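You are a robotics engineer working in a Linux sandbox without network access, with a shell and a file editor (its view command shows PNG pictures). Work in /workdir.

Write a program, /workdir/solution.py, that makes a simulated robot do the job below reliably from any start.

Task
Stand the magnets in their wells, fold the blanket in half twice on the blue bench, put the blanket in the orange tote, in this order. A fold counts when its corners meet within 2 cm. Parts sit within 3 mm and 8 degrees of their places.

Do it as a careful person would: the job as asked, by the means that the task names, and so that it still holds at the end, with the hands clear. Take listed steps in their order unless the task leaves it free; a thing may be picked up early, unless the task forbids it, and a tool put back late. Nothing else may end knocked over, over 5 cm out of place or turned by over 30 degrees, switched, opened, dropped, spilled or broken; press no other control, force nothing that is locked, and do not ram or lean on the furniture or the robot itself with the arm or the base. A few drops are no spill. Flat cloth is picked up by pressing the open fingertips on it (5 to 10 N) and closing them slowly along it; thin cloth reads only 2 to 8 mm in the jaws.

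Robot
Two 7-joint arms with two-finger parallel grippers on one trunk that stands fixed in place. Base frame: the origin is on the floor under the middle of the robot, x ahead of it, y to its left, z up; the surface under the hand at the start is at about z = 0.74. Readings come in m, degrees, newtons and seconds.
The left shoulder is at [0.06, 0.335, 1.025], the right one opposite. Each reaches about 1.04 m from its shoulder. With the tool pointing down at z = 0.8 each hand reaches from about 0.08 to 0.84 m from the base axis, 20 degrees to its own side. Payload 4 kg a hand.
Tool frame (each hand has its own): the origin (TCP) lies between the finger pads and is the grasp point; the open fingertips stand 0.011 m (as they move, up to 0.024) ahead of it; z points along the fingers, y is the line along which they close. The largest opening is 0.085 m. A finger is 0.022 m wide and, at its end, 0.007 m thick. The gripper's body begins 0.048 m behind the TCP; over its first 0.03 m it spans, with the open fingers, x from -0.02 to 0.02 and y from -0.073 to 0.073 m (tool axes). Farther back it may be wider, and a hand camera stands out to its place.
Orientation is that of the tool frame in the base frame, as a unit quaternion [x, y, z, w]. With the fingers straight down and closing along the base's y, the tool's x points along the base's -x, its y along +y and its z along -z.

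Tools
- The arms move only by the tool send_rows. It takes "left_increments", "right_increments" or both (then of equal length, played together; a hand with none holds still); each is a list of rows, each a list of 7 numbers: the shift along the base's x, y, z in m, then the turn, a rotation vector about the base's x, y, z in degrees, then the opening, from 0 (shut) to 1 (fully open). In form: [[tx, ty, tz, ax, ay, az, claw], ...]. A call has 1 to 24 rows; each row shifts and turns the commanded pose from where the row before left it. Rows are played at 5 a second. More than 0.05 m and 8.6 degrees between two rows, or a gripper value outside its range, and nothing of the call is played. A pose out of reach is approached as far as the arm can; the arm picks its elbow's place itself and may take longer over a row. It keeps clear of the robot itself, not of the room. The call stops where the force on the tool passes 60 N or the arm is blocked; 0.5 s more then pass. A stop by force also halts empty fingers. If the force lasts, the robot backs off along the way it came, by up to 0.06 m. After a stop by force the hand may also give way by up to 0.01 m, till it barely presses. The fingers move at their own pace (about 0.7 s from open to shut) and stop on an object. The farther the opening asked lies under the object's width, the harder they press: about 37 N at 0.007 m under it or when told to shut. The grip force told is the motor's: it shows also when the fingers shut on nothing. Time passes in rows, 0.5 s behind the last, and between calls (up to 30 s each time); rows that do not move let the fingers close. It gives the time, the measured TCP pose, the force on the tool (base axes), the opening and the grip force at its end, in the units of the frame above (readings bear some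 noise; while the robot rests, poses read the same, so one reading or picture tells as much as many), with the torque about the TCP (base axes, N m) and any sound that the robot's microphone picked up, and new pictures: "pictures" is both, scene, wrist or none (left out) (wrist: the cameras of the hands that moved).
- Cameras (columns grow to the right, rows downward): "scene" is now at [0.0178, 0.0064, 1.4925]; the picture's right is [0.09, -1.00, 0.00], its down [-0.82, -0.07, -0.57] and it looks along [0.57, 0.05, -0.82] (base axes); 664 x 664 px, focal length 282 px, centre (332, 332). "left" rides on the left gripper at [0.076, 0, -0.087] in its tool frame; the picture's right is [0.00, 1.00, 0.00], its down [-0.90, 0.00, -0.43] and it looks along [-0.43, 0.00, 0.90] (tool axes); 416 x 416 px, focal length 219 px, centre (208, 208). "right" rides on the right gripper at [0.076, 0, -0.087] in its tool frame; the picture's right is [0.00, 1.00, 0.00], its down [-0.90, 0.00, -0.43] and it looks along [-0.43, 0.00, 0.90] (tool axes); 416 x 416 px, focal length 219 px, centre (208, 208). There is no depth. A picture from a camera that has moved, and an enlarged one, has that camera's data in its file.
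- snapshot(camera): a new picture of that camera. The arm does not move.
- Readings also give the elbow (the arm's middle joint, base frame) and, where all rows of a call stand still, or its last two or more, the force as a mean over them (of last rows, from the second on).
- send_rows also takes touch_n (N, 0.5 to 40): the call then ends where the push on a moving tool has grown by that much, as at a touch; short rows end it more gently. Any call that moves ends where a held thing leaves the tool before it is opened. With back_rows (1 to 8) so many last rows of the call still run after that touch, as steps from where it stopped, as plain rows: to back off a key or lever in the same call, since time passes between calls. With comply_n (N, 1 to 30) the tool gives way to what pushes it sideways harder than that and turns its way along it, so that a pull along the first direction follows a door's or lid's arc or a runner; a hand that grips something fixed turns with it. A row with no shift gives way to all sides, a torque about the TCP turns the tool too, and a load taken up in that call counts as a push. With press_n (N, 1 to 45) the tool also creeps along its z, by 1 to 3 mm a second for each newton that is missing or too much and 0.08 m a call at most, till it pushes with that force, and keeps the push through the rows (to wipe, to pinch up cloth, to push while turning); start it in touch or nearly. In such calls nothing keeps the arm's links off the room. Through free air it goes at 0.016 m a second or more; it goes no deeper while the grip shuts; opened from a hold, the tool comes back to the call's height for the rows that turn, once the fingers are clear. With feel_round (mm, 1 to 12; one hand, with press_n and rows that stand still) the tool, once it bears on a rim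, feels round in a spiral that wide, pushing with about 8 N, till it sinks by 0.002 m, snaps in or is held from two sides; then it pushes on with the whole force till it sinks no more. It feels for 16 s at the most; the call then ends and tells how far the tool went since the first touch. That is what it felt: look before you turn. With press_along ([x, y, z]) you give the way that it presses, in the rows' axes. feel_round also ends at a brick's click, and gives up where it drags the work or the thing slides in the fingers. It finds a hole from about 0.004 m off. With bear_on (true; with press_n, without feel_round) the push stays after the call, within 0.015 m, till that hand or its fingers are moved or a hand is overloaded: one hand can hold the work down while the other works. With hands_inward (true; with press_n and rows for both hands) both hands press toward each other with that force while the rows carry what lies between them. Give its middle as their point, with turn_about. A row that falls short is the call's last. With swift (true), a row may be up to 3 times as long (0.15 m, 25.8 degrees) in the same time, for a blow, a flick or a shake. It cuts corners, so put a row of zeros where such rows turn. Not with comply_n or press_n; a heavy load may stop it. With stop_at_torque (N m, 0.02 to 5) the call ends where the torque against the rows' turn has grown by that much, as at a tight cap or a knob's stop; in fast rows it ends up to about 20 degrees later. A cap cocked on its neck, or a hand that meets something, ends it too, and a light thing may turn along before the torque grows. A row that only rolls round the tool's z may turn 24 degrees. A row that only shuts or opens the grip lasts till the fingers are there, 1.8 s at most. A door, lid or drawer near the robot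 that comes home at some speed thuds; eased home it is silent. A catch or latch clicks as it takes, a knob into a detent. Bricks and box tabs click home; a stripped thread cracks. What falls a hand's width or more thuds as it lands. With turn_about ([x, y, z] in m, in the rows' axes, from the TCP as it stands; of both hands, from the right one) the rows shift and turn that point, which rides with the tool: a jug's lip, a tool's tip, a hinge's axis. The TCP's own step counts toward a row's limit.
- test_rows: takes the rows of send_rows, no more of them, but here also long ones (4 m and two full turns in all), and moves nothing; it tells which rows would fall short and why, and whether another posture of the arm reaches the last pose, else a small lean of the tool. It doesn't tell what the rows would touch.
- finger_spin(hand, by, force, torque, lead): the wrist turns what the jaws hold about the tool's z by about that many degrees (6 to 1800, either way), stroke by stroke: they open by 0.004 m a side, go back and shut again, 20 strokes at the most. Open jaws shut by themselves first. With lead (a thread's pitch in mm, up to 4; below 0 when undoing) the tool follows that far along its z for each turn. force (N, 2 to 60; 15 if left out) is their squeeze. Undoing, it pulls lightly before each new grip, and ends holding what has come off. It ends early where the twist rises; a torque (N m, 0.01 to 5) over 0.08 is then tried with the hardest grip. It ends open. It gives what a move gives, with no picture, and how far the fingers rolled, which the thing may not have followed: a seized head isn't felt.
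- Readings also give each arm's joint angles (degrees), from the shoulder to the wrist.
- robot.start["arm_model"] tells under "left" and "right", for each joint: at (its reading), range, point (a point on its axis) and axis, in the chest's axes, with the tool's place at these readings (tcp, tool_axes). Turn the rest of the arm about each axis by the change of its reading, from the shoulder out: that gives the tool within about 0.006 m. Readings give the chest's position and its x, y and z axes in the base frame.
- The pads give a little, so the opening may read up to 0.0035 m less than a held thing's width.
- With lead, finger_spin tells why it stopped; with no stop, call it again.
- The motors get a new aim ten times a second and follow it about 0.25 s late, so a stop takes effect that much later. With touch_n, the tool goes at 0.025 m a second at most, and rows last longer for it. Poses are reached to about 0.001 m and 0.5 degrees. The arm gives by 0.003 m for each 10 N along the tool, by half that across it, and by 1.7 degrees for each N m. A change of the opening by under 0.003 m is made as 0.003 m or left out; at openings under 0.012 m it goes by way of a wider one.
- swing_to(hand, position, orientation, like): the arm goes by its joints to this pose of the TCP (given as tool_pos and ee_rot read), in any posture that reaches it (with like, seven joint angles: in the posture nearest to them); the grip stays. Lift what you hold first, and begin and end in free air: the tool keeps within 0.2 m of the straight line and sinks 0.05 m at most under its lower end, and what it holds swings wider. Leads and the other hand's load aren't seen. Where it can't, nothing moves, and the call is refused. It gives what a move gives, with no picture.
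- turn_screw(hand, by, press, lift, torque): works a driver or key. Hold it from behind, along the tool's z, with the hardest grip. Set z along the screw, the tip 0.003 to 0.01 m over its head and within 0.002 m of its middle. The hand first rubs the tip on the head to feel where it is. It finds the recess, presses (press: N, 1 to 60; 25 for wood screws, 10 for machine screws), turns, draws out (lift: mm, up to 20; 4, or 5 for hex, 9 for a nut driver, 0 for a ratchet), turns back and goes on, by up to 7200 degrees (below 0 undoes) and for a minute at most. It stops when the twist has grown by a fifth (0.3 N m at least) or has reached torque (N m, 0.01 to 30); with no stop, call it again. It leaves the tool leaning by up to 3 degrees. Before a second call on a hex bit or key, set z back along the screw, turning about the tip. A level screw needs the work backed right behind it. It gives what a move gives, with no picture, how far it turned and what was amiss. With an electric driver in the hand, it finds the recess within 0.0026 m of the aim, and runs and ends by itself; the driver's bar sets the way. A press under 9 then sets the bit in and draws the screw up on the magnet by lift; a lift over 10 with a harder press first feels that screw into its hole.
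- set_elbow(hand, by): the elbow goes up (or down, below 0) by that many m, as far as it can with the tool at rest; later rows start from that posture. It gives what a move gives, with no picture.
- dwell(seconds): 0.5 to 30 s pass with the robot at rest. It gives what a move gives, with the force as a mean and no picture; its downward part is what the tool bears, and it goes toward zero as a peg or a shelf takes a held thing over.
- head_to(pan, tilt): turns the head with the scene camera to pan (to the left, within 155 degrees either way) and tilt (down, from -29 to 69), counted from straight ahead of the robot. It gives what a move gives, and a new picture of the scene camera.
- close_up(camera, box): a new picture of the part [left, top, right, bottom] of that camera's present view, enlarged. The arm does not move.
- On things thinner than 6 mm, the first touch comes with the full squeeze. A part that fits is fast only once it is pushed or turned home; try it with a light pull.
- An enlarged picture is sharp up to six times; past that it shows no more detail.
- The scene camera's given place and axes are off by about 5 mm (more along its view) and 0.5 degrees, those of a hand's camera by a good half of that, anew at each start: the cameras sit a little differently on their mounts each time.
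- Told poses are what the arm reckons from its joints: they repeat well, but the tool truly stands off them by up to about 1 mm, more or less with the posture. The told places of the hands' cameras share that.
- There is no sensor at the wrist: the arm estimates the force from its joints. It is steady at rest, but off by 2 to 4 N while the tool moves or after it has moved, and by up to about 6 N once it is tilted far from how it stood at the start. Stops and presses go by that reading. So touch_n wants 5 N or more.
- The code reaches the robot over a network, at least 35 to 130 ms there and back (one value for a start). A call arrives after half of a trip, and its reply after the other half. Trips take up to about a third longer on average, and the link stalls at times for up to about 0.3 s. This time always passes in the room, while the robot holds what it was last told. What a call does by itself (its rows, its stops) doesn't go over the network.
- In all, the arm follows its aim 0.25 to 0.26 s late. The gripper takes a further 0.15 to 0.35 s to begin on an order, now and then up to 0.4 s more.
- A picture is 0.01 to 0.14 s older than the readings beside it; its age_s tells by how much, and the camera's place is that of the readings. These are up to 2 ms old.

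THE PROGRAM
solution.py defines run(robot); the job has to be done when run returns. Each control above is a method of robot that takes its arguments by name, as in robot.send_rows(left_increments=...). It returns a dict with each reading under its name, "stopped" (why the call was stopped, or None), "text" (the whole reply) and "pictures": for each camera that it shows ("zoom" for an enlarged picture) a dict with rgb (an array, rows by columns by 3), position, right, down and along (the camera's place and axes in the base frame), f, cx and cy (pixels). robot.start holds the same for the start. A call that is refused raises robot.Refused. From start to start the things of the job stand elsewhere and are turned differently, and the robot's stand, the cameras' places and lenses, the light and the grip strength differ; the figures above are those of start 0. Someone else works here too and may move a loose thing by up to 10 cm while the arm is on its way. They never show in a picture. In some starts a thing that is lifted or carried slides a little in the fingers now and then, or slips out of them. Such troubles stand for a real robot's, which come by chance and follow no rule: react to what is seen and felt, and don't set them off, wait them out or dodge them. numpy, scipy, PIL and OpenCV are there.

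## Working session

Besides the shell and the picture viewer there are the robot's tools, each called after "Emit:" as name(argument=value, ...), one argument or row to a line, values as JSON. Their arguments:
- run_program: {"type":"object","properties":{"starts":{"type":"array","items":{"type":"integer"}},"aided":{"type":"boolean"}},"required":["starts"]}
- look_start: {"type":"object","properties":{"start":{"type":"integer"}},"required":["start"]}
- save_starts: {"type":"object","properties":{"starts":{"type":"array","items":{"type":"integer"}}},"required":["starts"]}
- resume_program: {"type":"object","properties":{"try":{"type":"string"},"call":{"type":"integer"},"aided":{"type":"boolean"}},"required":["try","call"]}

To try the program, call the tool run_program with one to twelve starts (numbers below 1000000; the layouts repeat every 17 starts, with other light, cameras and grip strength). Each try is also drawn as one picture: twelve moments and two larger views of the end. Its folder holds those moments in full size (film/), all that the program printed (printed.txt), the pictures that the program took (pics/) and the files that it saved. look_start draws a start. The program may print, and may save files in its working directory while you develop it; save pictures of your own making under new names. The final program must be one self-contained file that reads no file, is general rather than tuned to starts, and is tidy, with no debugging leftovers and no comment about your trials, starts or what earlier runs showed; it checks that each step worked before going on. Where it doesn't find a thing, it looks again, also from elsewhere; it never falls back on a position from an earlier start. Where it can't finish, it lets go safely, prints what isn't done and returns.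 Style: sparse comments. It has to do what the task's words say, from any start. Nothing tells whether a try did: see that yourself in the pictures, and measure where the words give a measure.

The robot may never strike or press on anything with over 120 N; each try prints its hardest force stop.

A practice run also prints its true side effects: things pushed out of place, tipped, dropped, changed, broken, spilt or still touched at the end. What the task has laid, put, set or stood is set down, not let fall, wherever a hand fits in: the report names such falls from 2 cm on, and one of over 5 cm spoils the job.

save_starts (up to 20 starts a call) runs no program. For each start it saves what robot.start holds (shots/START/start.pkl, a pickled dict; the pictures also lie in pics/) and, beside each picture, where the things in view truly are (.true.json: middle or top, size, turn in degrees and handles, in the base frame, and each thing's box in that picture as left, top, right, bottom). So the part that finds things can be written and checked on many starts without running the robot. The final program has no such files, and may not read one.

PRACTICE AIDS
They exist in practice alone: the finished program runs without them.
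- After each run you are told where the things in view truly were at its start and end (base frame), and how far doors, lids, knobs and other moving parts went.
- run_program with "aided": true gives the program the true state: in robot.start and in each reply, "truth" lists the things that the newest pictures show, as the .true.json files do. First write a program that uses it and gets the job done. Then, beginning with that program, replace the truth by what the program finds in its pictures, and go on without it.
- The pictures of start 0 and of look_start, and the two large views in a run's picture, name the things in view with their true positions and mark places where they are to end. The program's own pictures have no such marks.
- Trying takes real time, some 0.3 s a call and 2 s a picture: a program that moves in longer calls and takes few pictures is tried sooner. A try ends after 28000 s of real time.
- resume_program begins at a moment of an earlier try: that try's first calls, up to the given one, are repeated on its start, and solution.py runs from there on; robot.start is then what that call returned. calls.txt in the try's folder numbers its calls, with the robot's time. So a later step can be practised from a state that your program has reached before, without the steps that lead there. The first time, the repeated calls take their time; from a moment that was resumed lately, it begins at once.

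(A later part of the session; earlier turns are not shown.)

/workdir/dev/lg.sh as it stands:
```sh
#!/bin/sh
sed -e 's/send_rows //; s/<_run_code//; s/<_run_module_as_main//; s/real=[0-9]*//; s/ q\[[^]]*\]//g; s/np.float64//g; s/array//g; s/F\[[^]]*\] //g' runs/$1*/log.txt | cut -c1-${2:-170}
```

Emit:
run_program(
  starts=[0,1,2,3,4,7,9,15],
  aided=true,
)

```text
start 0: the program ran to its end; ended at 305 s after 112 calls; force stops 0; side effects: none; picture: runs/060_start0/film.png
truly, at the start (base frame, m): magnet middle [0.465, -0.28, 0.757], turned -68.0 degrees; magnet middle [0.524, -0.27, 0.757], turned -90.0 degrees; magnet middle [0.585, -0.275, 0.757], turned -85.0 degrees; magnet middle [0.642, -0.289, 0.757], turned -78.0 degrees; magnet middle [0.853, -0.202, 0.757], turned 141.0 degrees; blanket middle [0.613, 0.373, 0.76], its own corners [[0.459, 0.328, 0.741], [0.58, 0.3, 0.741], [0.656, 0.43, 0.741], [0.667, 0.32, 0.741]], 25% lying open; orange tote top [0.647, -0.115, 0.744], turned -90.0 degrees; small wire spool middle [0.55, -0.478, 0.769], turned -90.0 degrees; spool washer middle [0.66, -0.435, 0.745], turned -90.0 degrees; tote middle [0.62, -0.115, 0.756], turned -90.0 degrees; brake disc middle [0.66, -0.51, 0.745], turned -90.0 degrees; brake spring middle [0.71, -0.575, 0.75], turned -90.0 degrees
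truly, at the end (base frame, m): magnet middle [0.465, -0.28, 0.757], turned -68.0 degrees; magnet middle [0.524, -0.27, 0.757], turned -90.0 degrees; magnet middle [0.585, -0.275, 0.757], turned -85.0 degrees; magnet middle [0.642, -0.289, 0.757], turned -78.0 degrees; magnet middle [0.853, -0.202, 0.757], turned 141.0 degrees; blanket middle [0.601, 0.208, 0.745], its own corners [[0.878, 0.293, 0.748], [0.708, 0.002, 0.757], [0.46, 0.074, 0.741], [0.502, 0.413, 0.751]], 73% lying open; blue bench top [0.725, 0.384, 0.74], turned 90.0 degrees; orange tote top [0.648, -0.115, 0.744], turned -90.0 degrees; small wire spool middle [0.55, -0.478, 0.769], turned -90.0 degrees; spool washer middle [0.66, -0.435, 0.745], turned -90.0 degrees; tote middle [0.62, -0.115, 0.756], turned -90.0 degrees; brake disc middle [0.66, -0.51, 0.745], turned -90.0 degrees

start 1: the program ran to its end; ended at 230 s after 85 calls; force stops 0; side effects: none; picture: runs/060_start1/film.png
truly, at the start (base frame, m): magnet middle [0.575, -0.422, 0.757], turned 58.0 degrees; magnet middle [0.352, -0.42, 0.757], turned 84.0 degrees; magnet middle [0.464, -0.437, 0.757], turned -59.0 degrees; magnet middle [0.646, -0.451, 0.757], turned -143.0 degrees; magnet middle [0.78, -0.303, 0.757], turned -150.0 degrees; blanket middle [0.621, 0.149, 0.76], its own corners [[0.463, 0.176, 0.741], [0.582, 0.106, 0.741], [0.682, 0.225, 0.746], [0.626, 0.102, 0.741]], 23% lying open; blue bench top [0.625, 0.234, 0.74], turned 90.0 degrees; orange tote top [0.548, -0.265, 0.744], turned -90.0 degrees; spool washer middle [0.56, -0.585, 0.745], turned -90.0 degrees; small wire spool middle [0.45, -0.628, 0.769], turned -90.0 degrees; tote middle [0.52, -0.265, 0.756], turned -90.0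 degrees; brake disc middle [0.56, -0.66, 0.745], turned -90.0 degrees; brake spring middle [0.61, -0.725, 0.75], turned -90.0 degrees; wing nut middle [0.61, -0.795, 0.75], turned -90.0 degrees
truly, at the end (base frame, m): magnet middle [0.575, -0.422, 0.757], turned 58.0 degrees; magnet middle [0.352, -0.42, 0.757], turned 84.0 degrees; magnet middle [0.464, -0.437, 0.757], turned -59.0 degrees; magnet middle [0.646, -0.451, 0.757], turned -143.0 degrees; magnet middle [0.78, -0.303, 0.757], turned -150.0 degrees; blanket middle [0.53, 0.062, 0.744], its own corners [[0.434, 0.233, 0.757], [0.341, -0.074, 0.741], [0.671, 0.006, 0.743], [0.788, 0.182, 0.743]], 71% lying open; blue bench top [0.625, 0.234, 0.74], turned 90.0 degrees; orange tote top [0.548, -0.265, 0.744], turned -90.0 degrees; tote middle [0.52, -0.265, 0.756], turned -90.0 degrees; spool washer middle [0.56, -0.585, 0.745], turned -90.0 degrees

start 2: the program ran to its end; ended at 240 s after 95 calls; force stops 0; side effects: spark blanket is still touched; picture: runs/060_start2/film.png
truly, at the start (base frame, m): magnet middle [0.494, -0.23, 0.757], turned -92.0 degrees; magnet middle [0.55, -0.253, 0.757], turned 2.0 degrees; magnet middle [0.622, -0.236, 0.757], turned -80.0 degrees; magnet middle [0.886, -0.148, 0.757], turned -121.0 degrees; magnet middle [0.778, -0.253, 0.757], turned -119.0 degrees; blanket middle [0.64, 0.321, 0.765], its own corners [[0.501, 0.353, 0.741], [0.606, 0.287, 0.741], [0.72, 0.382, 0.741], [0.679, 0.27, 0.756]], 19% lying open; blue bench top [0.725, 0.434, 0.74], turned 90.0 degrees; orange tote top [0.648, -0.065, 0.744], turned -90.0 degrees; tote middle [0.62, -0.065, 0.756], turned -90.0 degrees; small wire spool middle [0.55,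 -0.428, 0.769], turned -90.0 degrees; spool washer middle [0.66, -0.385, 0.745], turned -90.0 degrees; brake disc middle [0.66, -0.46, 0.745], turned -90.0 degrees; brake spring middle [0.71, -0.525, 0.75], turned -90.0 degrees
truly, at the end (base frame, m): magnet middle [0.494, -0.23, 0.757], turned -92.0 degrees; magnet middle [0.55, -0.253, 0.757], turned 2.0 degrees; magnet middle [0.622, -0.236, 0.757], turned -80.0 degrees; magnet middle [0.886, -0.148, 0.757], turned -121.0 degrees; magnet middle [0.778, -0.253, 0.757], turned -119.0 degrees; blanket middle [0.61, 0.166, 1.074], its own corners [[0.681, 0.225, 1.028], [0.636, 0.171, 0.902], [0.546, 0.069, 1.235], [0.637, 0.188, 1.016]], 13% lying open; blue bench top [0.725, 0.434, 0.74], turned 90.0 degrees; orange tote top [0.648, -0.065, 0.744], turned -90.0 degrees

start 3: the program ran to its end; ended at 101 s after 40 calls; force stops 0; side effects: spark blanket is still touched; picture: runs/060_start3/film.png
truly, at the start (base frame, m): magnet middle [0.471, -0.334, 0.757], turned -115.0 degrees; magnet middle [0.526, -0.323, 0.757], turned -81.0 degrees; magnet middle [0.625, -0.342, 0.757], turned -108.0 degrees; magnet middle [0.689, -0.344, 0.757], turned -30.0 degrees; magnet middle [0.783, -0.338, 0.757], turned -167.0 degrees; blanket middle [0.68, 0.36, 0.762], its own corners [[0.526, 0.327, 0.741], [0.646, 0.288, 0.741], [0.743, 0.435, 0.741], [0.685, 0.331, 0.774]], 24% lying open; blue bench top [0.725, 0.334, 0.74], turned 90.0 degrees; orange tote top [0.648, -0.165, 0.744], turned -90.0 degrees; tote middle [0.62, -0.165, 0.756], turned -90.0 degrees; small wire spool middle [0.55, -0.528, 0.769], turned -90.0 degrees; spool washer middle [0.66, -0.485, 0.745], turned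 -90.0 degrees
truly, at the end (base frame, m): magnet middle [0.471, -0.334, 0.757], turned -115.0 degrees; magnet middle [0.526, -0.323, 0.757], turned -81.0 degrees; magnet middle [0.625, -0.342, 0.757], turned -108.0 degrees; magnet middle [0.689, -0.344, 0.757], turned -30.0 degrees; magnet middle [0.783, -0.338, 0.757], turned -167.0 degrees; blanket middle [0.638, 0.077, 0.921], its own corners [[0.757, 0.115, 0.744], [0.58, -0.065, 0.745], [0.673, 0.152, 0.929], [0.659, 0.121, 0.991]], 15% lying open; blue bench top [0.725, 0.334, 0.74], turned 90.0 degrees; orange tote top [0.648, -0.165, 0.744], turned -90.0 degrees; tote middle [0.62, -0.165, 0.756], turned -90.0 degrees

start 4: the program ran to its end; ended at 235 s after 89 calls; force stops 1, the hardest at 80 N; side effects: spark blanket is still touched; picture: runs/060_start4/film.png
truly, at the start (base frame, m): magnet middle [0.118, -0.632, 0.757], turned -135.0 degrees; magnet middle [0.089, -0.683, 0.757], turned 15.0 degrees; magnet middle [0.174, -0.711, 0.757], turned -128.0 degrees; magnet middle [0.056, -0.618, 0.757], turned 143.0 degrees; magnet middle [0.293, -0.823, 0.757], turned 54.0 degrees; blanket middle [0.622, -0.399, 0.764], its own corners [[0.52, -0.291, 0.741], [0.562, -0.413, 0.741], [0.712, -0.373, 0.751], [0.617, -0.429, 0.775]], 20% lying open; blue bench top [0.749, -0.347, 0.74], turned 45.0 degrees; orange tote top [0.341, -0.645, 0.744], turned -135.0 degrees; small wire spool middle [0.015, -0.833, 0.769], turned -135.0 degrees; spool washer middle [0.124, -0.88, 0.745], turned -135.0 degrees; tote middle [0.322, -0.626, 0.756], turned -135.0 degrees; brake disc middle [0.071, -0.933, 0.745], turned -135.0 degrees
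truly, at the end (base frame, m): magnet middle [0.118, -0.632, 0.757], turned -135.0 degrees; magnet middle [0.089, -0.683, 0.757], turned 15.0 degrees; magnet middle [0.174, -0.711, 0.757], turned -128.0 degrees; magnet middle [0.056, -0.618, 0.757], turned 143.0 degrees; magnet middle [0.293, -0.823, 0.757], turned 54.0 degrees; blanket middle [0.635, -0.225, 1.282], its own corners [[0.646, -0.227, 1.005], [0.637, -0.148, 1.133], [0.596, -0.186, 1.502], [0.636, -0.207, 1.258]], 8% lying open; blue bench top [0.749, -0.347, 0.74], turned 45.0 degrees; orange tote top [0.341, -0.645, 0.744], turned -135.0 degrees

start 7: the program ran to its end; ended at 250 s after 102 calls; force stops 0; side effects: spark blanket is still touched; picture: runs/060_start7/film.png
truly, at the start (base frame, m): magnet middle [0.383, -0.619, 0.757], turned -81.0 degrees; magnet middle [0.45, -0.63, 0.757], turned -93.0 degrees; magnet middle [0.521, -0.64, 0.757], turned -110.0 degrees; magnet middle [0.626, -0.649, 0.757], turned 128.0 degrees; magnet middle [0.79, -0.635, 0.757], turned 82.0 degrees; blanket middle [0.647, -0.032, 0.764], its own corners [[0.502, -0.005, 0.741], [0.597, -0.083, 0.741], [0.716, 0.001, 0.743], [0.658, -0.046, 0.776]], 22% lying open; blue bench top [0.625, 0.034, 0.74], turned 90.0 degrees; orange tote top [0.548, -0.465, 0.744], turned -90.0 degrees; tote middle [0.52, -0.465, 0.756], turned -90.0 degrees; spool washer middle [0.56, -0.785, 0.745], turned -90.0 degrees; small wire spool middle [0.45, -0.828, 0.769], turned -90.0 degrees; fire grate middle [0.38, 0.3, 0.752], turned 0.0 degrees; brake disc middle [0.56, -0.86, 0.745], turned -90.0 degrees; flue top middle [0.5, 0.297, 0.75], turned -90.0 degrees
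truly, at the end (base frame, m): magnet middle [0.383, -0.619, 0.757], turned -81.0 degrees; magnet middle [0.45, -0.63, 0.757], turned -93.0 degrees; magnet middle [0.521, -0.64, 0.757], turned -110.0 degrees; magnet middle [0.626, -0.649, 0.757], turned 128.0 degrees; magnet middle [0.79, -0.635, 0.757], turned 82.0 degrees; blanket middle [0.676, -0.07, 1.074], its own corners [[0.681, -0.105, 0.813], [0.632, -0.001, 1.054], [0.664, -0.132, 1.058], [0.66, -0.137, 1.201]], 12% lying open; blue bench top [0.625, 0.034, 0.74], turned 90.0 degrees; orange tote top [0.548, -0.465, 0.744], turned -90.0 degrees; firebrick liner middle [0.64, 0.274, 0.803], turned -90.0 degrees; firebrick liner middle [0.64, 0.326, 0.803], turned -90.0 degrees; liner comb middle [0.64, 0.3, 0.752], turned -90.0 degrees; flue top middle [0.5, 0.297, 0.75], turned -90.0 degrees

start 9: the program ran to its end; ended at 334 s after 110 calls; force stops 1, the hardest at 65 N; side effects: camp liner1 tipped; camp liner1 was pushed out of place; spark blanket is still touched; picture: runs/060_start9/film.png
truly, at the start (base frame, m): magnet middle [0.514, -0.682, 0.757], turned -70.0 degrees; magnet middle [0.336, -0.682, 0.757], turned 54.0 degrees; magnet middle [0.782, -0.639, 0.757], turned -75.0 degrees; magnet middle [0.451, -0.679, 0.757], turned 142.0 degrees; magnet middle [0.697, -0.604, 0.757], turned -121.0 degrees; blanket middle [0.542, -0.132, 0.761], its own corners [[0.39, -0.113, 0.741], [0.503, -0.157, 0.741], [0.607, -0.084, 0.741], [0.527, -0.178, 0.744]], 23% lying open; blue bench top [0.575, -0.016, 0.74], turned 90.0 degrees; orange tote top [0.497, -0.515, 0.744], turned -90.0 degrees; tote middle [0.47, -0.515, 0.756], turned -90.0 degrees; fire grate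 middle [0.33, 0.25, 0.752], turned 0.0 degrees; spool washer middle [0.51, -0.835, 0.745], turned -90.0 degrees; flue top middle [0.45, 0.247, 0.75], turned -90.0 degrees; firebrick liner middle [0.59, 0.224, 0.803], turned -90.0 degrees; small wire spool middle [0.4, -0.878, 0.769], turned -90.0 degrees; firebrick liner middle [0.59, 0.276, 0.803], turned -90.0 degrees; brake disc middle [0.51, -0.91, 0.745], turned -90.0 degrees
truly, at the end (base frame, m): magnet middle [0.514, -0.682, 0.757], turned -70.0 degrees; magnet middle [0.336, -0.682, 0.757], turned 54.0 degrees; magnet middle [0.782, -0.639, 0.757], turned -75.0 degrees; magnet middle [0.451, -0.679, 0.757], turned 142.0 degrees; magnet middle [0.697, -0.604, 0.757], turned -121.0 degrees; blanket middle [0.506, 0.024, 0.753], its own corners [[0.531, -0.263, 0.741], [0.628, -0.051, 0.741], [0.512, 0.248, 0.82], [0.572, 0.104, 0.741]], 41% lying open; blue bench top [0.575, -0.016, 0.74], turned 90.0 degrees; orange tote top [0.497, -0.515, 0.744], turned -90.0 degrees; firebrick liner middle [0.586, 0.276, 0.803], turned -90.0 degrees; firebrick liner middle [0.436, 0.291, 0.76], turned 68.0 degrees; liner comb middle [0.589, 0.249, 0.752], turned -90.0 degrees; flue top middle [0.376, 0.259, 0.75], turned -104.0 degrees; burner foot plate middle [0.475, 0.425, 0.746], turned -90.0 degrees; fire grate middle [0.291, 0.265, 0.752], turned -14.0 degrees; window plate middle [0.55, 0.556, 0.801], turned 0.0 degrees; leaflet middle [0.774, 0.425, 0.873], turned -90.0 degrees

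start 15: the program ran to its end; ended at 305 s after 106 calls; force stops 0; side effects: none; picture: runs/060_start15/film.png
truly, at the start (base frame, m): magnet middle [0.505, -0.431, 0.757], turned -141.0 degrees; magnet middle [0.909, -0.353, 0.757], turned -84.0 degrees; magnet middle [0.585, -0.427, 0.757], turned -69.0 degrees; magnet middle [0.679, -0.433, 0.757], turned -93.0 degrees; magnet middle [0.749, -0.461, 0.757], turned -172.0 degrees; blanket middle [0.625, 0.162, 0.761], its own corners [[0.487, 0.107, 0.741], [0.625, 0.114, 0.741], [0.644, 0.267, 0.752], [0.639, 0.113, 0.741]], 22% lying open; blue bench top [0.725, 0.234, 0.74], turned 90.0 degrees; orange tote top [0.647, -0.265, 0.744], turned -90.0 degrees; tote middle [0.62, -0.265, 0.756], turned -90.0 degrees; small wire spool middle [0.55, -0.628, 0.769], turned -90.0 degrees; spool washer middle [0.66, -0.585, 0.745], turned -90.0 degrees; brake disc middle [0.66, -0.66, 0.745], turned -90.0 degrees
truly, at the end (base frame, m): magnet middle [0.505, -0.431, 0.757], turned -141.0 degrees; magnet middle [0.909, -0.353, 0.757], turned -84.0 degrees; magnet middle [0.585, -0.427, 0.757], turned -69.0 degrees; magnet middle [0.679, -0.433, 0.757], turned -93.0 degrees; magnet middle [0.749, -0.461, 0.757], turned -172.0 degrees; blanket middle [0.62, 0.109, 0.747], its own corners [[0.891, 0.213, 0.741], [0.71, 0.02, 0.741], [0.467, 0.012, 0.741], [0.491, 0.281, 0.756]], 63% lying open; blue bench top [0.725, 0.234, 0.74], turned 90.0 degrees; orange tote top [0.647, -0.265, 0.744], turned -90.0 degrees; tote middle [0.62, -0.265, 0.756], turned -90.0 degrees; small wire spool middle [0.55, -0.628, 0.769], turned -90.0 degrees; spool washer middle [0.66, -0.585, 0.745],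 turned -90.0 degrees
```

```bash
cd /workdir; ls runs | tail -8; for d in runs/06[0-9]_start*; do echo "== $d"; grep -E '^## (STAGE|SETBACK|length|flap|stretch|size|Trace)|Error' $d/log.txt | cut -c1-150; done
```

```text
060_start0
060_start1
060_start15
060_start2
060_start3
060_start4
060_start7
060_start9
== runs/060_start0
## length 0.41790609298920134
## length 0.4928551015511353
## stretch 0.5557052248892149
## flap [0.6402 0.1826 0.74  ] [-0.9931  0.117   0.    ] True 0.2643319120232009
## stretch 0.23933499826008045
## length 0.5401769488175958
## stretch 0.5560689690173563
## flap [0.6659 0.1718 0.74  ] [-0.9907  0.1364  0.    ] True 0.2784127480366562
## stretch 0.2542169677698154
## length 0.5351252367280719
## stretch 0.5371637334708013
## flap [0.6734 0.1763 0.74  ] [-0.9907  0.1364  0.    ] True 0.28052338807961164
## stretch 0.2691206502667745
## STAGE edge 271.7
## SETBACK an edge of the blanket is not where it should be 304.7 edge<corners<measure<spread<run
== runs/060_start1
## length 0.40786697558517915
## length 0.485977430003002
## stretch 0.5552337988880819
## flap [0.6742 0.0409 0.74  ] [-0.9931  0.117   0.    ] True 0.2633304789684611
## stretch 0.23466051636326385
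## length 0.5486044145458688
## stretch 0.5586469325749389
## flap [0.7092 0.0378 0.74  ] [-0.9876  0.157   0.    ] True 0.29167570914771584
## stretch 0.2636454095669768
## STAGE edge 210.8
## size [-58.8677 -64.4777] [-81.3782 -54.8517] [3.1581 1.7723 1.0553 3.6971] [ 0.7891  0.1807  0.3791  0.2516  0.7319 -0.0868  0.3237 -0.0434]
## SETBACK the blanket does not lie as it should 229.5 measure<spread<run
== runs/060_start15
## length 0.4837371404231834
## stretch 0.5316845683890743
## flap [0.7452 0.2015 0.74  ] [-0.9997 -0.0262  0.    ] True 0.41138326516718565
## length 0.5021232052138742
## stretch 0.5254295458835826
## flap [0.6644 0.063  0.74  ] [-0.984   0.1781  0.    ] True 0.25247541074217617
## stretch 0.26373161091508424
## STAGE edge 159.1
## size [ -23.1299 -101.3446] [-122.0901 -106.9329] [ 1.1593  2.6389  3.6809 15.0239] [ 0.8965  0.1724  0.4615  0.2944  0.7885 -0.034   0.4242  0.0492
## SETBACK the blanket does not lie as it should 187.4 measure<spread<run
## length 0.5117174142748293
## stretch 0.525545429475485
## flap [0.6603 0.0896 0.74  ] [-0.9987  0.0519  0.    ] True 0.2691130151529651
## stretch 0.256986496599861
## STAGE edge 276.9
## size [ -12.0612 -127.5842] [-80.234  -91.1732] [2.0978 4.6695 1.4058 5.2098] [ 0.9     0.2173  0.4433  0.2933  0.7888 -0.0339  0.4472  0.0295]
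## SETBACK the blanket does not lie as it should 304.4 measure<spread<run
== runs/060_start2
## length 0.5270277225197655
## stretch 0.552057243322128
## flap [0.6701 0.2336 0.74  ] [-0.9666  0.2564  0.    ] True 0.28353768377154787
## flap [0.6802 0.2274 0.74  ] [-0.9794  0.2018  0.    ] True 0.2890478499486112
## stretch 0.2643797420952374
## STAGE edge 123.7
## size [-38.1161 -68.2325] [-60.9685 -54.4213] [13.2479  2.8294  0.8217 13.8279] [0.9146 0.3927 0.4855 0.4749 0.8389 0.1086 0.4382 0.1781]
## SETBACK the blanket does not lie as it should 154.4 measure<spread<run
## length 0.451087532498073
## stretch 0.49115122258027366
## length 0.4747965321116898
## SETBACK swing_to was refused: it found no way there; nothing moved 239.5 call<swing<level<hold_diagonal<hold_short_edge<run
== runs/060_start3
## length 0.4596181438576372
## stretch 0.48064685559716225
## length 0.49388560138151383
## SETBACK swing_to was refused: it found no way there; nothing moved 98.7 call<swing<level<hold_diagonal<hold_short_edge<run
## Traceback (most recent call last):
== runs/060_start4
## length 0.5615155952350002
## stretch 0.5985978747832978
## SETBACK a hand did not get to its place 78.6 glide<carry<take_flap<hold_short_edge<run
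## length 0.5079770676884876
## stretch 0.5325836321989744
## flap [ 0.5707 -0.3743  0.74  ] [-0.6377 -0.7703  0.    ] False 0.185389397188797
## SETBACK swing_to was refused: it found no way there; nothing moved 167.1 call<swing<lowest_end<catch_lowest<hold_diagonal<hold_short_edge<run
## length 0.4861519026750576
## stretch 0.46131265398054633
## SETBACK swing_to was refused: it found no way there; nothing moved 234.8 call<swing<lowest_end<catch_lowest<hold_diagonal<hold_short_edge<run
== runs/060_start7
## length 0.43936206600094563
## SETBACK swing_to was refused: it found no way there; nothing moved 57.5 call<swing<level<hold_diagonal<hold_short_edge<run
## length 0.5449517640371169
## stretch 0.5758019947743488
## flap [0.7125 0.0514 0.74  ] [-0.9999  0.0172  0.    ] True 0.2852079719861234
## stretch 0.3043718456784611
## SETBACK the blanket slipped out 174.0 check_hold<stretch<hold_short_edge<run
## length 0.423061507075873
## SETBACK swing_to was refused: it found no way there; nothing moved 250.1 call<swing<level<hold_diagonal<hold_short_edge<run
== runs/060_start9
## length 0.46011018823753047
## stretch 0.5283513513380925
## SETBACK a hand did not get to its place 83.6 glide<carry<take_flap<hold_short_edge<run
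## length 0.5298336442708689
## stretch 0.5152712396336833
## flap [0.6577 0.0008 0.74  ] [-0.939  -0.3439  0.    ] False 0.2732527230377548
## length 0.5265133800940431
## stretch 0.5236541110364141
## flap [0.6547 0.0083 0.74  ] [-0.9487 -0.3161  0.    ] False 0.2684390724594709
## length 0.5289818443312391
## stretch 0.5278845302830452
## flap [0.5857 0.1253 0.74  ] [-0.8668 -0.4986  0.    ] False 0.13563235465683388
## length 0.5230271707842544
## stretch 0.5291683941868485
## flap [ 0.6577 -0.0007  0.74  ] [-0.9381 -0.3463  0.    ] False 0.2799056555764166
## SETBACK could not get hold of a short edge 334.2 hold_short_edge<run
```

```bash
cd /workdir && sh dev/lg.sh 060_start0 230 | grep -v '^     > ' | head -120
```

```text
[1] swing_to swing t=8.1   | l [0.5527 0.4186 1.0603] gap 0.0852 g0.1
     c [[0.459, 0.328, 0.741], [0.58, 0.3, 0.741], [0.656, 0.43, 0.741], [0.667, 0.32, 0.741]] open 0.25 top 0.797
[2] swing_to swing t=16.3   | r [ 0.5594 -0.3461  1.0604] gap 0.0852 g0.0
[3] snapshot look t=None  left
[4] snapshot look t=None  right
[5] snapshot look<sight_tote t=None  scene
[6] reach<view_at<survey_tote t=18.9  right | r [ 0.4815 -0.1683  1.0392] gap 0.0852 g0.1
## shift right None [0.9937 1.     1.0117]
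## tote [ 0.6184 -0.1144  0.74  ] 0.43995168805123086 0.3425665497779846 0.227533757686615 True
[7] reach<survey_bench t=21.3  scene+right | r [ 0.5606 -0.3463  1.0607] gap 0.0852 g0.1
[8] snapshot look<survey_bench t=None  left
## shift right None [0.9937 1.     1.0117]
[9] reach<view_at<inspect t=23.3  right+left | l [0.54   0.3629 1.0698] gap 0.0852 g0.0 | r [ 0.5579 -0.2925  1.0595] gap 0.0852 g0.0
## shift left None [1.0136 1.     0.9716]
[10] reach<take_any t=25.7   | l [0.4894 0.3007 0.8603] gap 0.0852 g0.0
[11] gather<pinch<take_any t=27.5   | l [0.489  0.3008 0.7434] gap 0.0584 g0.1
[12] gather<pinch<take_any t=28.9   | l [0.4901 0.3011 0.737 ] gap 0.0592 g2.4
[13] gather<pinch<take_any t=32.9   | l [0.4914 0.3016 0.7424] gap 0.0104 g1.8
     c [[0.456, 0.324, 0.741], [0.583, 0.297, 0.741], [0.656, 0.43, 0.741], [0.667, 0.32, 0.741]] open 0.27 top 0.796
## pinch [(0.0104, 8.6)]
##      TRUE [129, 151, 110, 211, 226, 87] [[456, 324, 1], [583, 297, 1], [656, 430, 1], [667, 320, 1]] top 0.796
[14] grip<pinch<take_any t=38.5   | l [0.4912 0.301  0.7425] gap 0.004 g13.1
     c [[0.464, 0.323, 0.746], [0.583, 0.296, 0.741], [0.656, 0.431, 0.741], [0.667, 0.32, 0.741]] open 0.26 top 0.795
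[15] lift<pinch<take_any t=39.8   | l [0.4896 0.3009 0.7617] gap 0.004 g12.7
     c [[0.469, 0.323, 0.761], [0.583, 0.296, 0.741], [0.656, 0.431, 0.741], [0.667, 0.32, 0.741]] open 0.26 top 0.808
[16] hoist<hold_diagonal<hold_short_edge t=44.8   | l [0.6772 0.1714 1.5191] gap 0.004 g11.8
     c [[0.676, 0.188, 1.498], [0.681, 0.103, 1.382], [0.701, 0.222, 1.098], [0.694, 0.165, 1.169]] open 0.07 top 1.553
[17] swing_to swing<lowest_end<catch_lowest t=51.2   | r [ 0.6686 -0.0079  0.9696] gap 0.0852 g0.0
     c [[0.676, 0.188, 1.498], [0.674, 0.104, 1.382], [0.709, 0.213, 1.098], [0.697, 0.162, 1.17]] open 0.07 top 1.554
[18] snapshot look<level_with_eye<lowest_end t=None  right
[19] level_with_eye<lowest_end<catch_lowest t=53.4   | l [0.6765 0.1721 1.4657] gap 0.004 g12.3
     c [[0.676, 0.188, 1.444], [0.673, 0.104, 1.328], [0.71, 0.214, 1.044], [0.697, 0.161, 1.116]] open 0.07 top 1.5
[20] snapshot look<level_with_eye<lowest_end t=None  right
     c [[0.676, 0.188, 1.444], [0.672, 0.104, 1.328], [0.709, 0.214, 1.044], [0.698, 0.162, 1.116]] open 0.07 top 1.5
[21] view_from<lowest_end<catch_lowest t=55.4  right | r [0.5564 0.0379 0.9708] gap 0.0852 g0.1
     c [[0.676, 0.188, 1.444], [0.673, 0.104, 1.328], [0.709, 0.213, 1.044], [0.697, 0.162, 1.116]] open 0.07 top 1.5
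## shift right [ 0.0017  0.0007 -0.0005] [0.9937 1.     1.0117]
## end [0.6919 0.2117 1.0475]
[22] catch_lowest<hold_diagonal<hold_short_edge t=58.8   | r [0.7023 0.2355 1.0715] gap 0.0852 g0.0
     c [[0.676, 0.188, 1.444], [0.673, 0.104, 1.327], [0.714, 0.22, 1.044], [0.696, 0.164, 1.116]] open 0.07 top 1.5
[23] grip<catch_lowest<hold_diagonal t=62.6   | r [0.7023 0.2353 1.0716] gap 0.0024 g36.8
     c [[0.676, 0.188, 1.444], [0.674, 0.103, 1.328], [0.709, 0.245, 1.048], [0.693, 0.161, 1.116]] open 0.07 top 1.5
## length 0.41790609298920134
[24] level<hold_diagonal<hold_short_edge t=65.0   | l [0.7126 0.3077 1.24  ] gap 0.004 g11.9
     c [[0.7, 0.324, 1.222], [0.711, 0.237, 1.107], [0.71, 0.245, 1.048], [0.747, 0.162, 0.991]] open 0.13 top 1.278
[25] swing_to swing<level<hold_diagonal t=70.0   | r [0.6411 0.0364 1.2402] gap 0.0024 g36.8
     c [[0.701, 0.32, 1.223], [0.714, 0.163, 1.172], [0.639, 0.032, 1.214], [0.687, 0.046, 1.021]] open 0.15 top 1.278
[26] carry<level<hold_diagonal t=70.9   | l [0.7206 0.3369 1.2403] gap 0.0036 g12.0 | r [0.634  0.0081 1.2393] gap 0.0024 g37.3
     c [[0.707, 0.345, 1.215], [0.748, 0.215, 1.122], [0.633, 0.002, 1.213], [0.686, 0.069, 1.017]] open 0.15 top 1.278
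[27] grip<leave_to<hold_diagonal t=72.9   | l [0.7206 0.3365 1.2399] gap 0.0848 g0.1
     c [[0.665, 0.343, 1.211], [0.761, 0.348, 1.077], [0.633, 0.002, 1.213], [0.681, 0.08, 1.018]] open 0.16 top 1.28
[28] leave_to<hold_diagonal<hold_short_edge t=74.8   | l [0.6791 0.4169 1.2688] gap 0.0852 g0.0
     c [[0.635, -0.18, 0.78], [0.62, -0.26, 0.978], [0.633, -0.001, 1.214], [0.61, -0.206, 1.146]] open 0.15 top 1.273
[29] hoist<hold_diagonal<hold_short_edge t=77.6   | r [0.677  0.1723 1.5201] gap 0.0024 g36.8
     c [[0.696, 0.244, 1.028], [0.771, 0.213, 1.146], [0.691, 0.175, 1.496], [0.669, 0.15, 1.293]] open 0.07 top 1.551
[30] swing_to swing<lowest_end<catch_lowest t=84.6   | l [0.6202 0.3427 0.9706] gap 0.0852 g0.0
     c [[0.693, 0.217, 1.026], [0.768, 0.167, 1.143], [0.69, 0.174, 1.496], [0.66, 0.149, 1.294]] open 0.07 top 1.551
[31] snapshot look<level_with_eye<lowest_end t=None  left
     c [[0.692, 0.217, 1.026], [0.768, 0.167, 1.143], [0.69, 0.174, 1.496], [0.66, 0.149, 1.294]] open 0.07 top 1.551
[32] view_from<lowest_end<catch_lowest t=86.5  left | l [0.5254 0.2692 0.9698] gap 0.0852 g0.0
     c [[0.693, 0.217, 1.026], [0.768, 0.168, 1.143], [0.69, 0.174, 1.496], [0.66, 0.149, 1.294]] open 0.07 top 1.551
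## shift left None [1.0136 1.     0.9716]
## end [0.6988 0.2195 1.0269]
[33] catch_lowest<hold_diagonal<hold_short_edge t=89.6   | l [0.7147 0.1998 1.0506] gap 0.0852 g0.1
     c [[0.693, 0.217, 1.026], [0.768, 0.167, 1.143], [0.691, 0.174, 1.496], [0.66, 0.149, 1.294]] open 0.07 top 1.551
[34] grip<catch_lowest<hold_diagonal t=91.6   | l [0.7145 0.2001 1.0506] gap 0.002 g36.8
     c [[0.714, 0.201, 1.034], [0.768, 0.162, 1.143], [0.69, 0.174, 1.496], [0.661, 0.149, 1.294]] open 0.08 top 1.551
## length 0.4928551015511353
[35] level<hold_diagonal<hold_short_edge t=94.2   | r [0.6406 0.0365 1.2402] gap 0.0024 g36.8
     c [[0.714, 0.201, 1.034], [0.728, 0.13, 0.865], [0.638, 0.03, 1.214], [0.61, 0.009, 1.005]] open 0.16 top 1.267
[36] swing_to swing<level<hold_diagonal t=102.6   | l [0.7122 0.3075 1.2398] gap 0.002 g36.6
     c [[0.7, 0.308, 1.228], [0.751, 0.288, 1.013], [0.639, 0.031, 1.214], [0.678, 0.076, 1.0]] open 0.19 top 1.281
[37] carry<level<hold_diagonal t=104.5   | l [0.7373 0.4011 1.2396] gap 0.002 g36.7 | r [ 0.617  -0.0572  1.24  ] gap 0.0024 g36.6
     c [[0.725, 0.4, 1.228], [0.722, 0.268, 1.028], [0.615, -0.063, 1.214], [0.684, 0.064, 1.03]] open 0.16 top 1.28
[38] stretch<hold_diagonal<hold_short_edge t=107.4   | l [0.7489 0.4387 1.2401] gap 0.0028 g36.5 | r [ 0.6052 -0.0981  1.2407] gap 0.0024 g36.3
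     c [[0.736, 0.438, 1.228], [0.699, 0.247, 1.056], [0.602, -0.104, 1.215], [0.686, 0.078, 1.08]] open 0.16 top 1.282
## stretch 0.5557052248892149
##      TRUE [259, 397, 241, 392, 558, 171] [[736, 438, 488], [699, 247, 316], [602, -104, 475], [686, 78, 340]] top 1.282
[39] carry<take_flap<hold_short_edge t=112.4   | l [0.4995 0.5651 0.7889] gap 0.0024 g36.9 | r [0.4353 0.0196 0.7914] gap 0.0024 g36.2
     c [[0.484, 0.557, 0.788], [0.65, 0.364, 0.741], [0.424, 0.002, 0.775], [0.633, 0.194, 0.743]] open 0.33 top 0.836
[40] grip<take_flap<hold_short_edge t=114.5   | l [0.4996 0.5648 0.789 ] gap 0.0848 g0.1
     c [[0.55, 0.555, 0.749], [0.641, 0.362, 0.741], [0.424, -0.003, 0.775], [0.641, 0.182, 0.743]] open 0.41 top 0.814
[41] rise<take_flap<hold_short_edge t=116.3   | l [0.5006 0.5677 0.9015] gap 0.0848 g0.0
[42] view_from<take_flap<hold_short_edge t=119.2  left | l [0.593  0.2555 0.989 ] gap 0.0848 g0.1
     c [[0.55, 0.555, 0.749], [0.641, 0.362, 0.741], [0.424, -0.002, 0.775], [0.641, 0.182, 0.743]] open 0.41 top 0.814
## shift left [-0.0022  0.0008 -0.0039] [1.0136 1.     0.9716]
## flap [0.6402 0.1826 0.74  ] [-0.9931  0.117   0.    ] True 0.2643319120232009
[43] gather<pinch<take_flap t=121.6   | l [0.6119 0.1863 0.7467] gap 0.05 g0.1
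[44] gather<pinch<take_flap t=123.0   | l [0.6143 0.1866 0.7407] gap 0.0508 g2.2
     c [[0.55, 0.555, 0.749], [0.641, 0.362, 0.741], [0.424, -0.002, 0.776], [0.643, 0.182, 0.743]] open 0.41 top 0.814
[45] gather<pinch<take_flap t=126.2   | l [0.6143 0.1873 0.7443] gap 0.0104 g1.5
     c [[0.546, 0.552, 0.749], [0.644, 0.36, 0.741], [0.424, -0.002, 0.776], [0.643, 0.176, 0.743]] open 0.39 top 0.815
## pinch [(0.0104, 8.4)]
##      TRUE [215, 425, 284, 388, 567, 184] [[546, 552, 9], [644, 360, 1], [424, -2, 36], [643, 176, 3]] top 0.815
[46] grip<pinch<take_flap t=131.9   | l [0.6145 0.1865 0.7439] gap 0.0024 g5.3
     c [[0.546, 0.551, 0.747], [0.646, 0.357, 0.741], [0.423, -0.002, 0.775], [0.64, 0.169, 0.745]] open 0.38 top 0.814
[47] lift<pinch<take_flap t=133.1   | l [0.6122 0.1865 0.7619] gap 0.0024 g5.4
     c [[0.546, 0.55, 0.747], [0.646, 0.357, 0.741], [0.423, -0.002, 0.775], [0.636, 0.179, 0.742]] open 0.39 top 0.814
[48] hold_short_edge t=134.9   | l [0.6123 0.1861 0.8826] gap 0.0024 g5.1 | r [0.4336 0.0175 0.9104] gap 0.0024 g36.5
     c [[0.536, 0.486, 0.747], [0.658, 0.303, 0.741], [0.426, -0.005, 0.9], [0.635, 0.177, 0.863]] open 0.32 top 0.931
[49] carry<hold_short_edge t=138.4   | l [0.6911 0.3337 1.2703] gap 0.0024 g6.2 | r [0.6628 0.1018 1.2683] gap 0.0024 g36.8
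     c [[0.743, 0.31, 0.838], [0.734, 0.033, 0.907], [0.664, 0.092, 1.243], [0.723, 0.332, 1.267]] open 0.09 top 1.294
[50] stretch<hold_short_edge t=139.9   | l [0.692  0.336  1.2705] gap 0.002 g37.0 | r [0.6574 0.0993 1.2652] gap 0.0024 g36.6
     c [[0.734, 0.336, 0.837], [0.697, 0.032, 0.9], [0.659, 0.09, 1.24], [0.724, 0.334, 1.266]] open 0.09 top 1.291
## stretch 0.23933499826008045
##      TRUE [312, 346, 253, 429, 478, 475] [[734, 336, 97], [697, 32, 160], [659, 90, 500], [724, 334, 526]] top 1.291
[51] grip<leave_to<hold_short_edge t=142.1   | r [0.6574 0.0992 1.2652] gap 0.0852 g0.1
     c [[0.711, 0.178, 0.871], [0.736, 0.229, 0.746], [0.672, 0.284, 0.966], [0.723, 0.338, 1.269]] open 0.16 top 1.277
[52] leave_to<hold_short_edge t=143.9   | r [0.6725 0.0049 1.2919] gap 0.0852 g0.1
     c [[0.757, 0.344, 0.843], [0.596, 0.353, 0.741], [0.623, 0.362, 0.967], [0.723, 0.338, 1.27]] open 0.13 top 1.278
[53] hoist<hold_diagonal<hold_short_edge t=146.6   | l [0.6768 0.1719 1.5201] gap 0.002 g36.5
     c [[0.708, 0.063, 1.098], [0.609, 0.225, 0.974], [0.66, 0.204, 1.203], [0.702, 0.159, 1.53]] open 0.13 top 1.533
[54] swing_to swing<lowest_end<catch_lowest t=153.8   | r [ 0.6691 -0.0073  0.9703] gap 0.0852 g0.0
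     c [[0.708, 0.075, 1.094], [0.619, 0.23, 0.973], [0.656, 0.213, 1.204], [0.701, 0.159, 1.53]] open 0.12 top 1.533
[55] snapshot look<level_with_eye<lowest_end t=None  right
     c [[0.709, 0.075, 1.094], [0.619, 0.229, 0.973], [0.656, 0.213, 1.204], [0.701, 0.159, 1.529]] open 0.12 top 1.533
[56] level_with_eye<lowest_end<catch_lowest t=155.9   | l [0.6767 0.1727 1.572 ] gap 0.002 g36.9
     c [[0.712, 0.074, 1.147], [0.621, 0.23, 1.025], [0.656, 0.212, 1.256], [0.702, 0.159, 1.582]] open 0.12 top 1.585
[57] snapshot look<level_with_eye<lowest_end t=None  right
     c [[0.715, 0.074, 1.148], [0.621, 0.23, 1.025], [0.656, 0.211, 1.256], [0.702, 0.159, 1.582]] open 0.13 top 1.585
```

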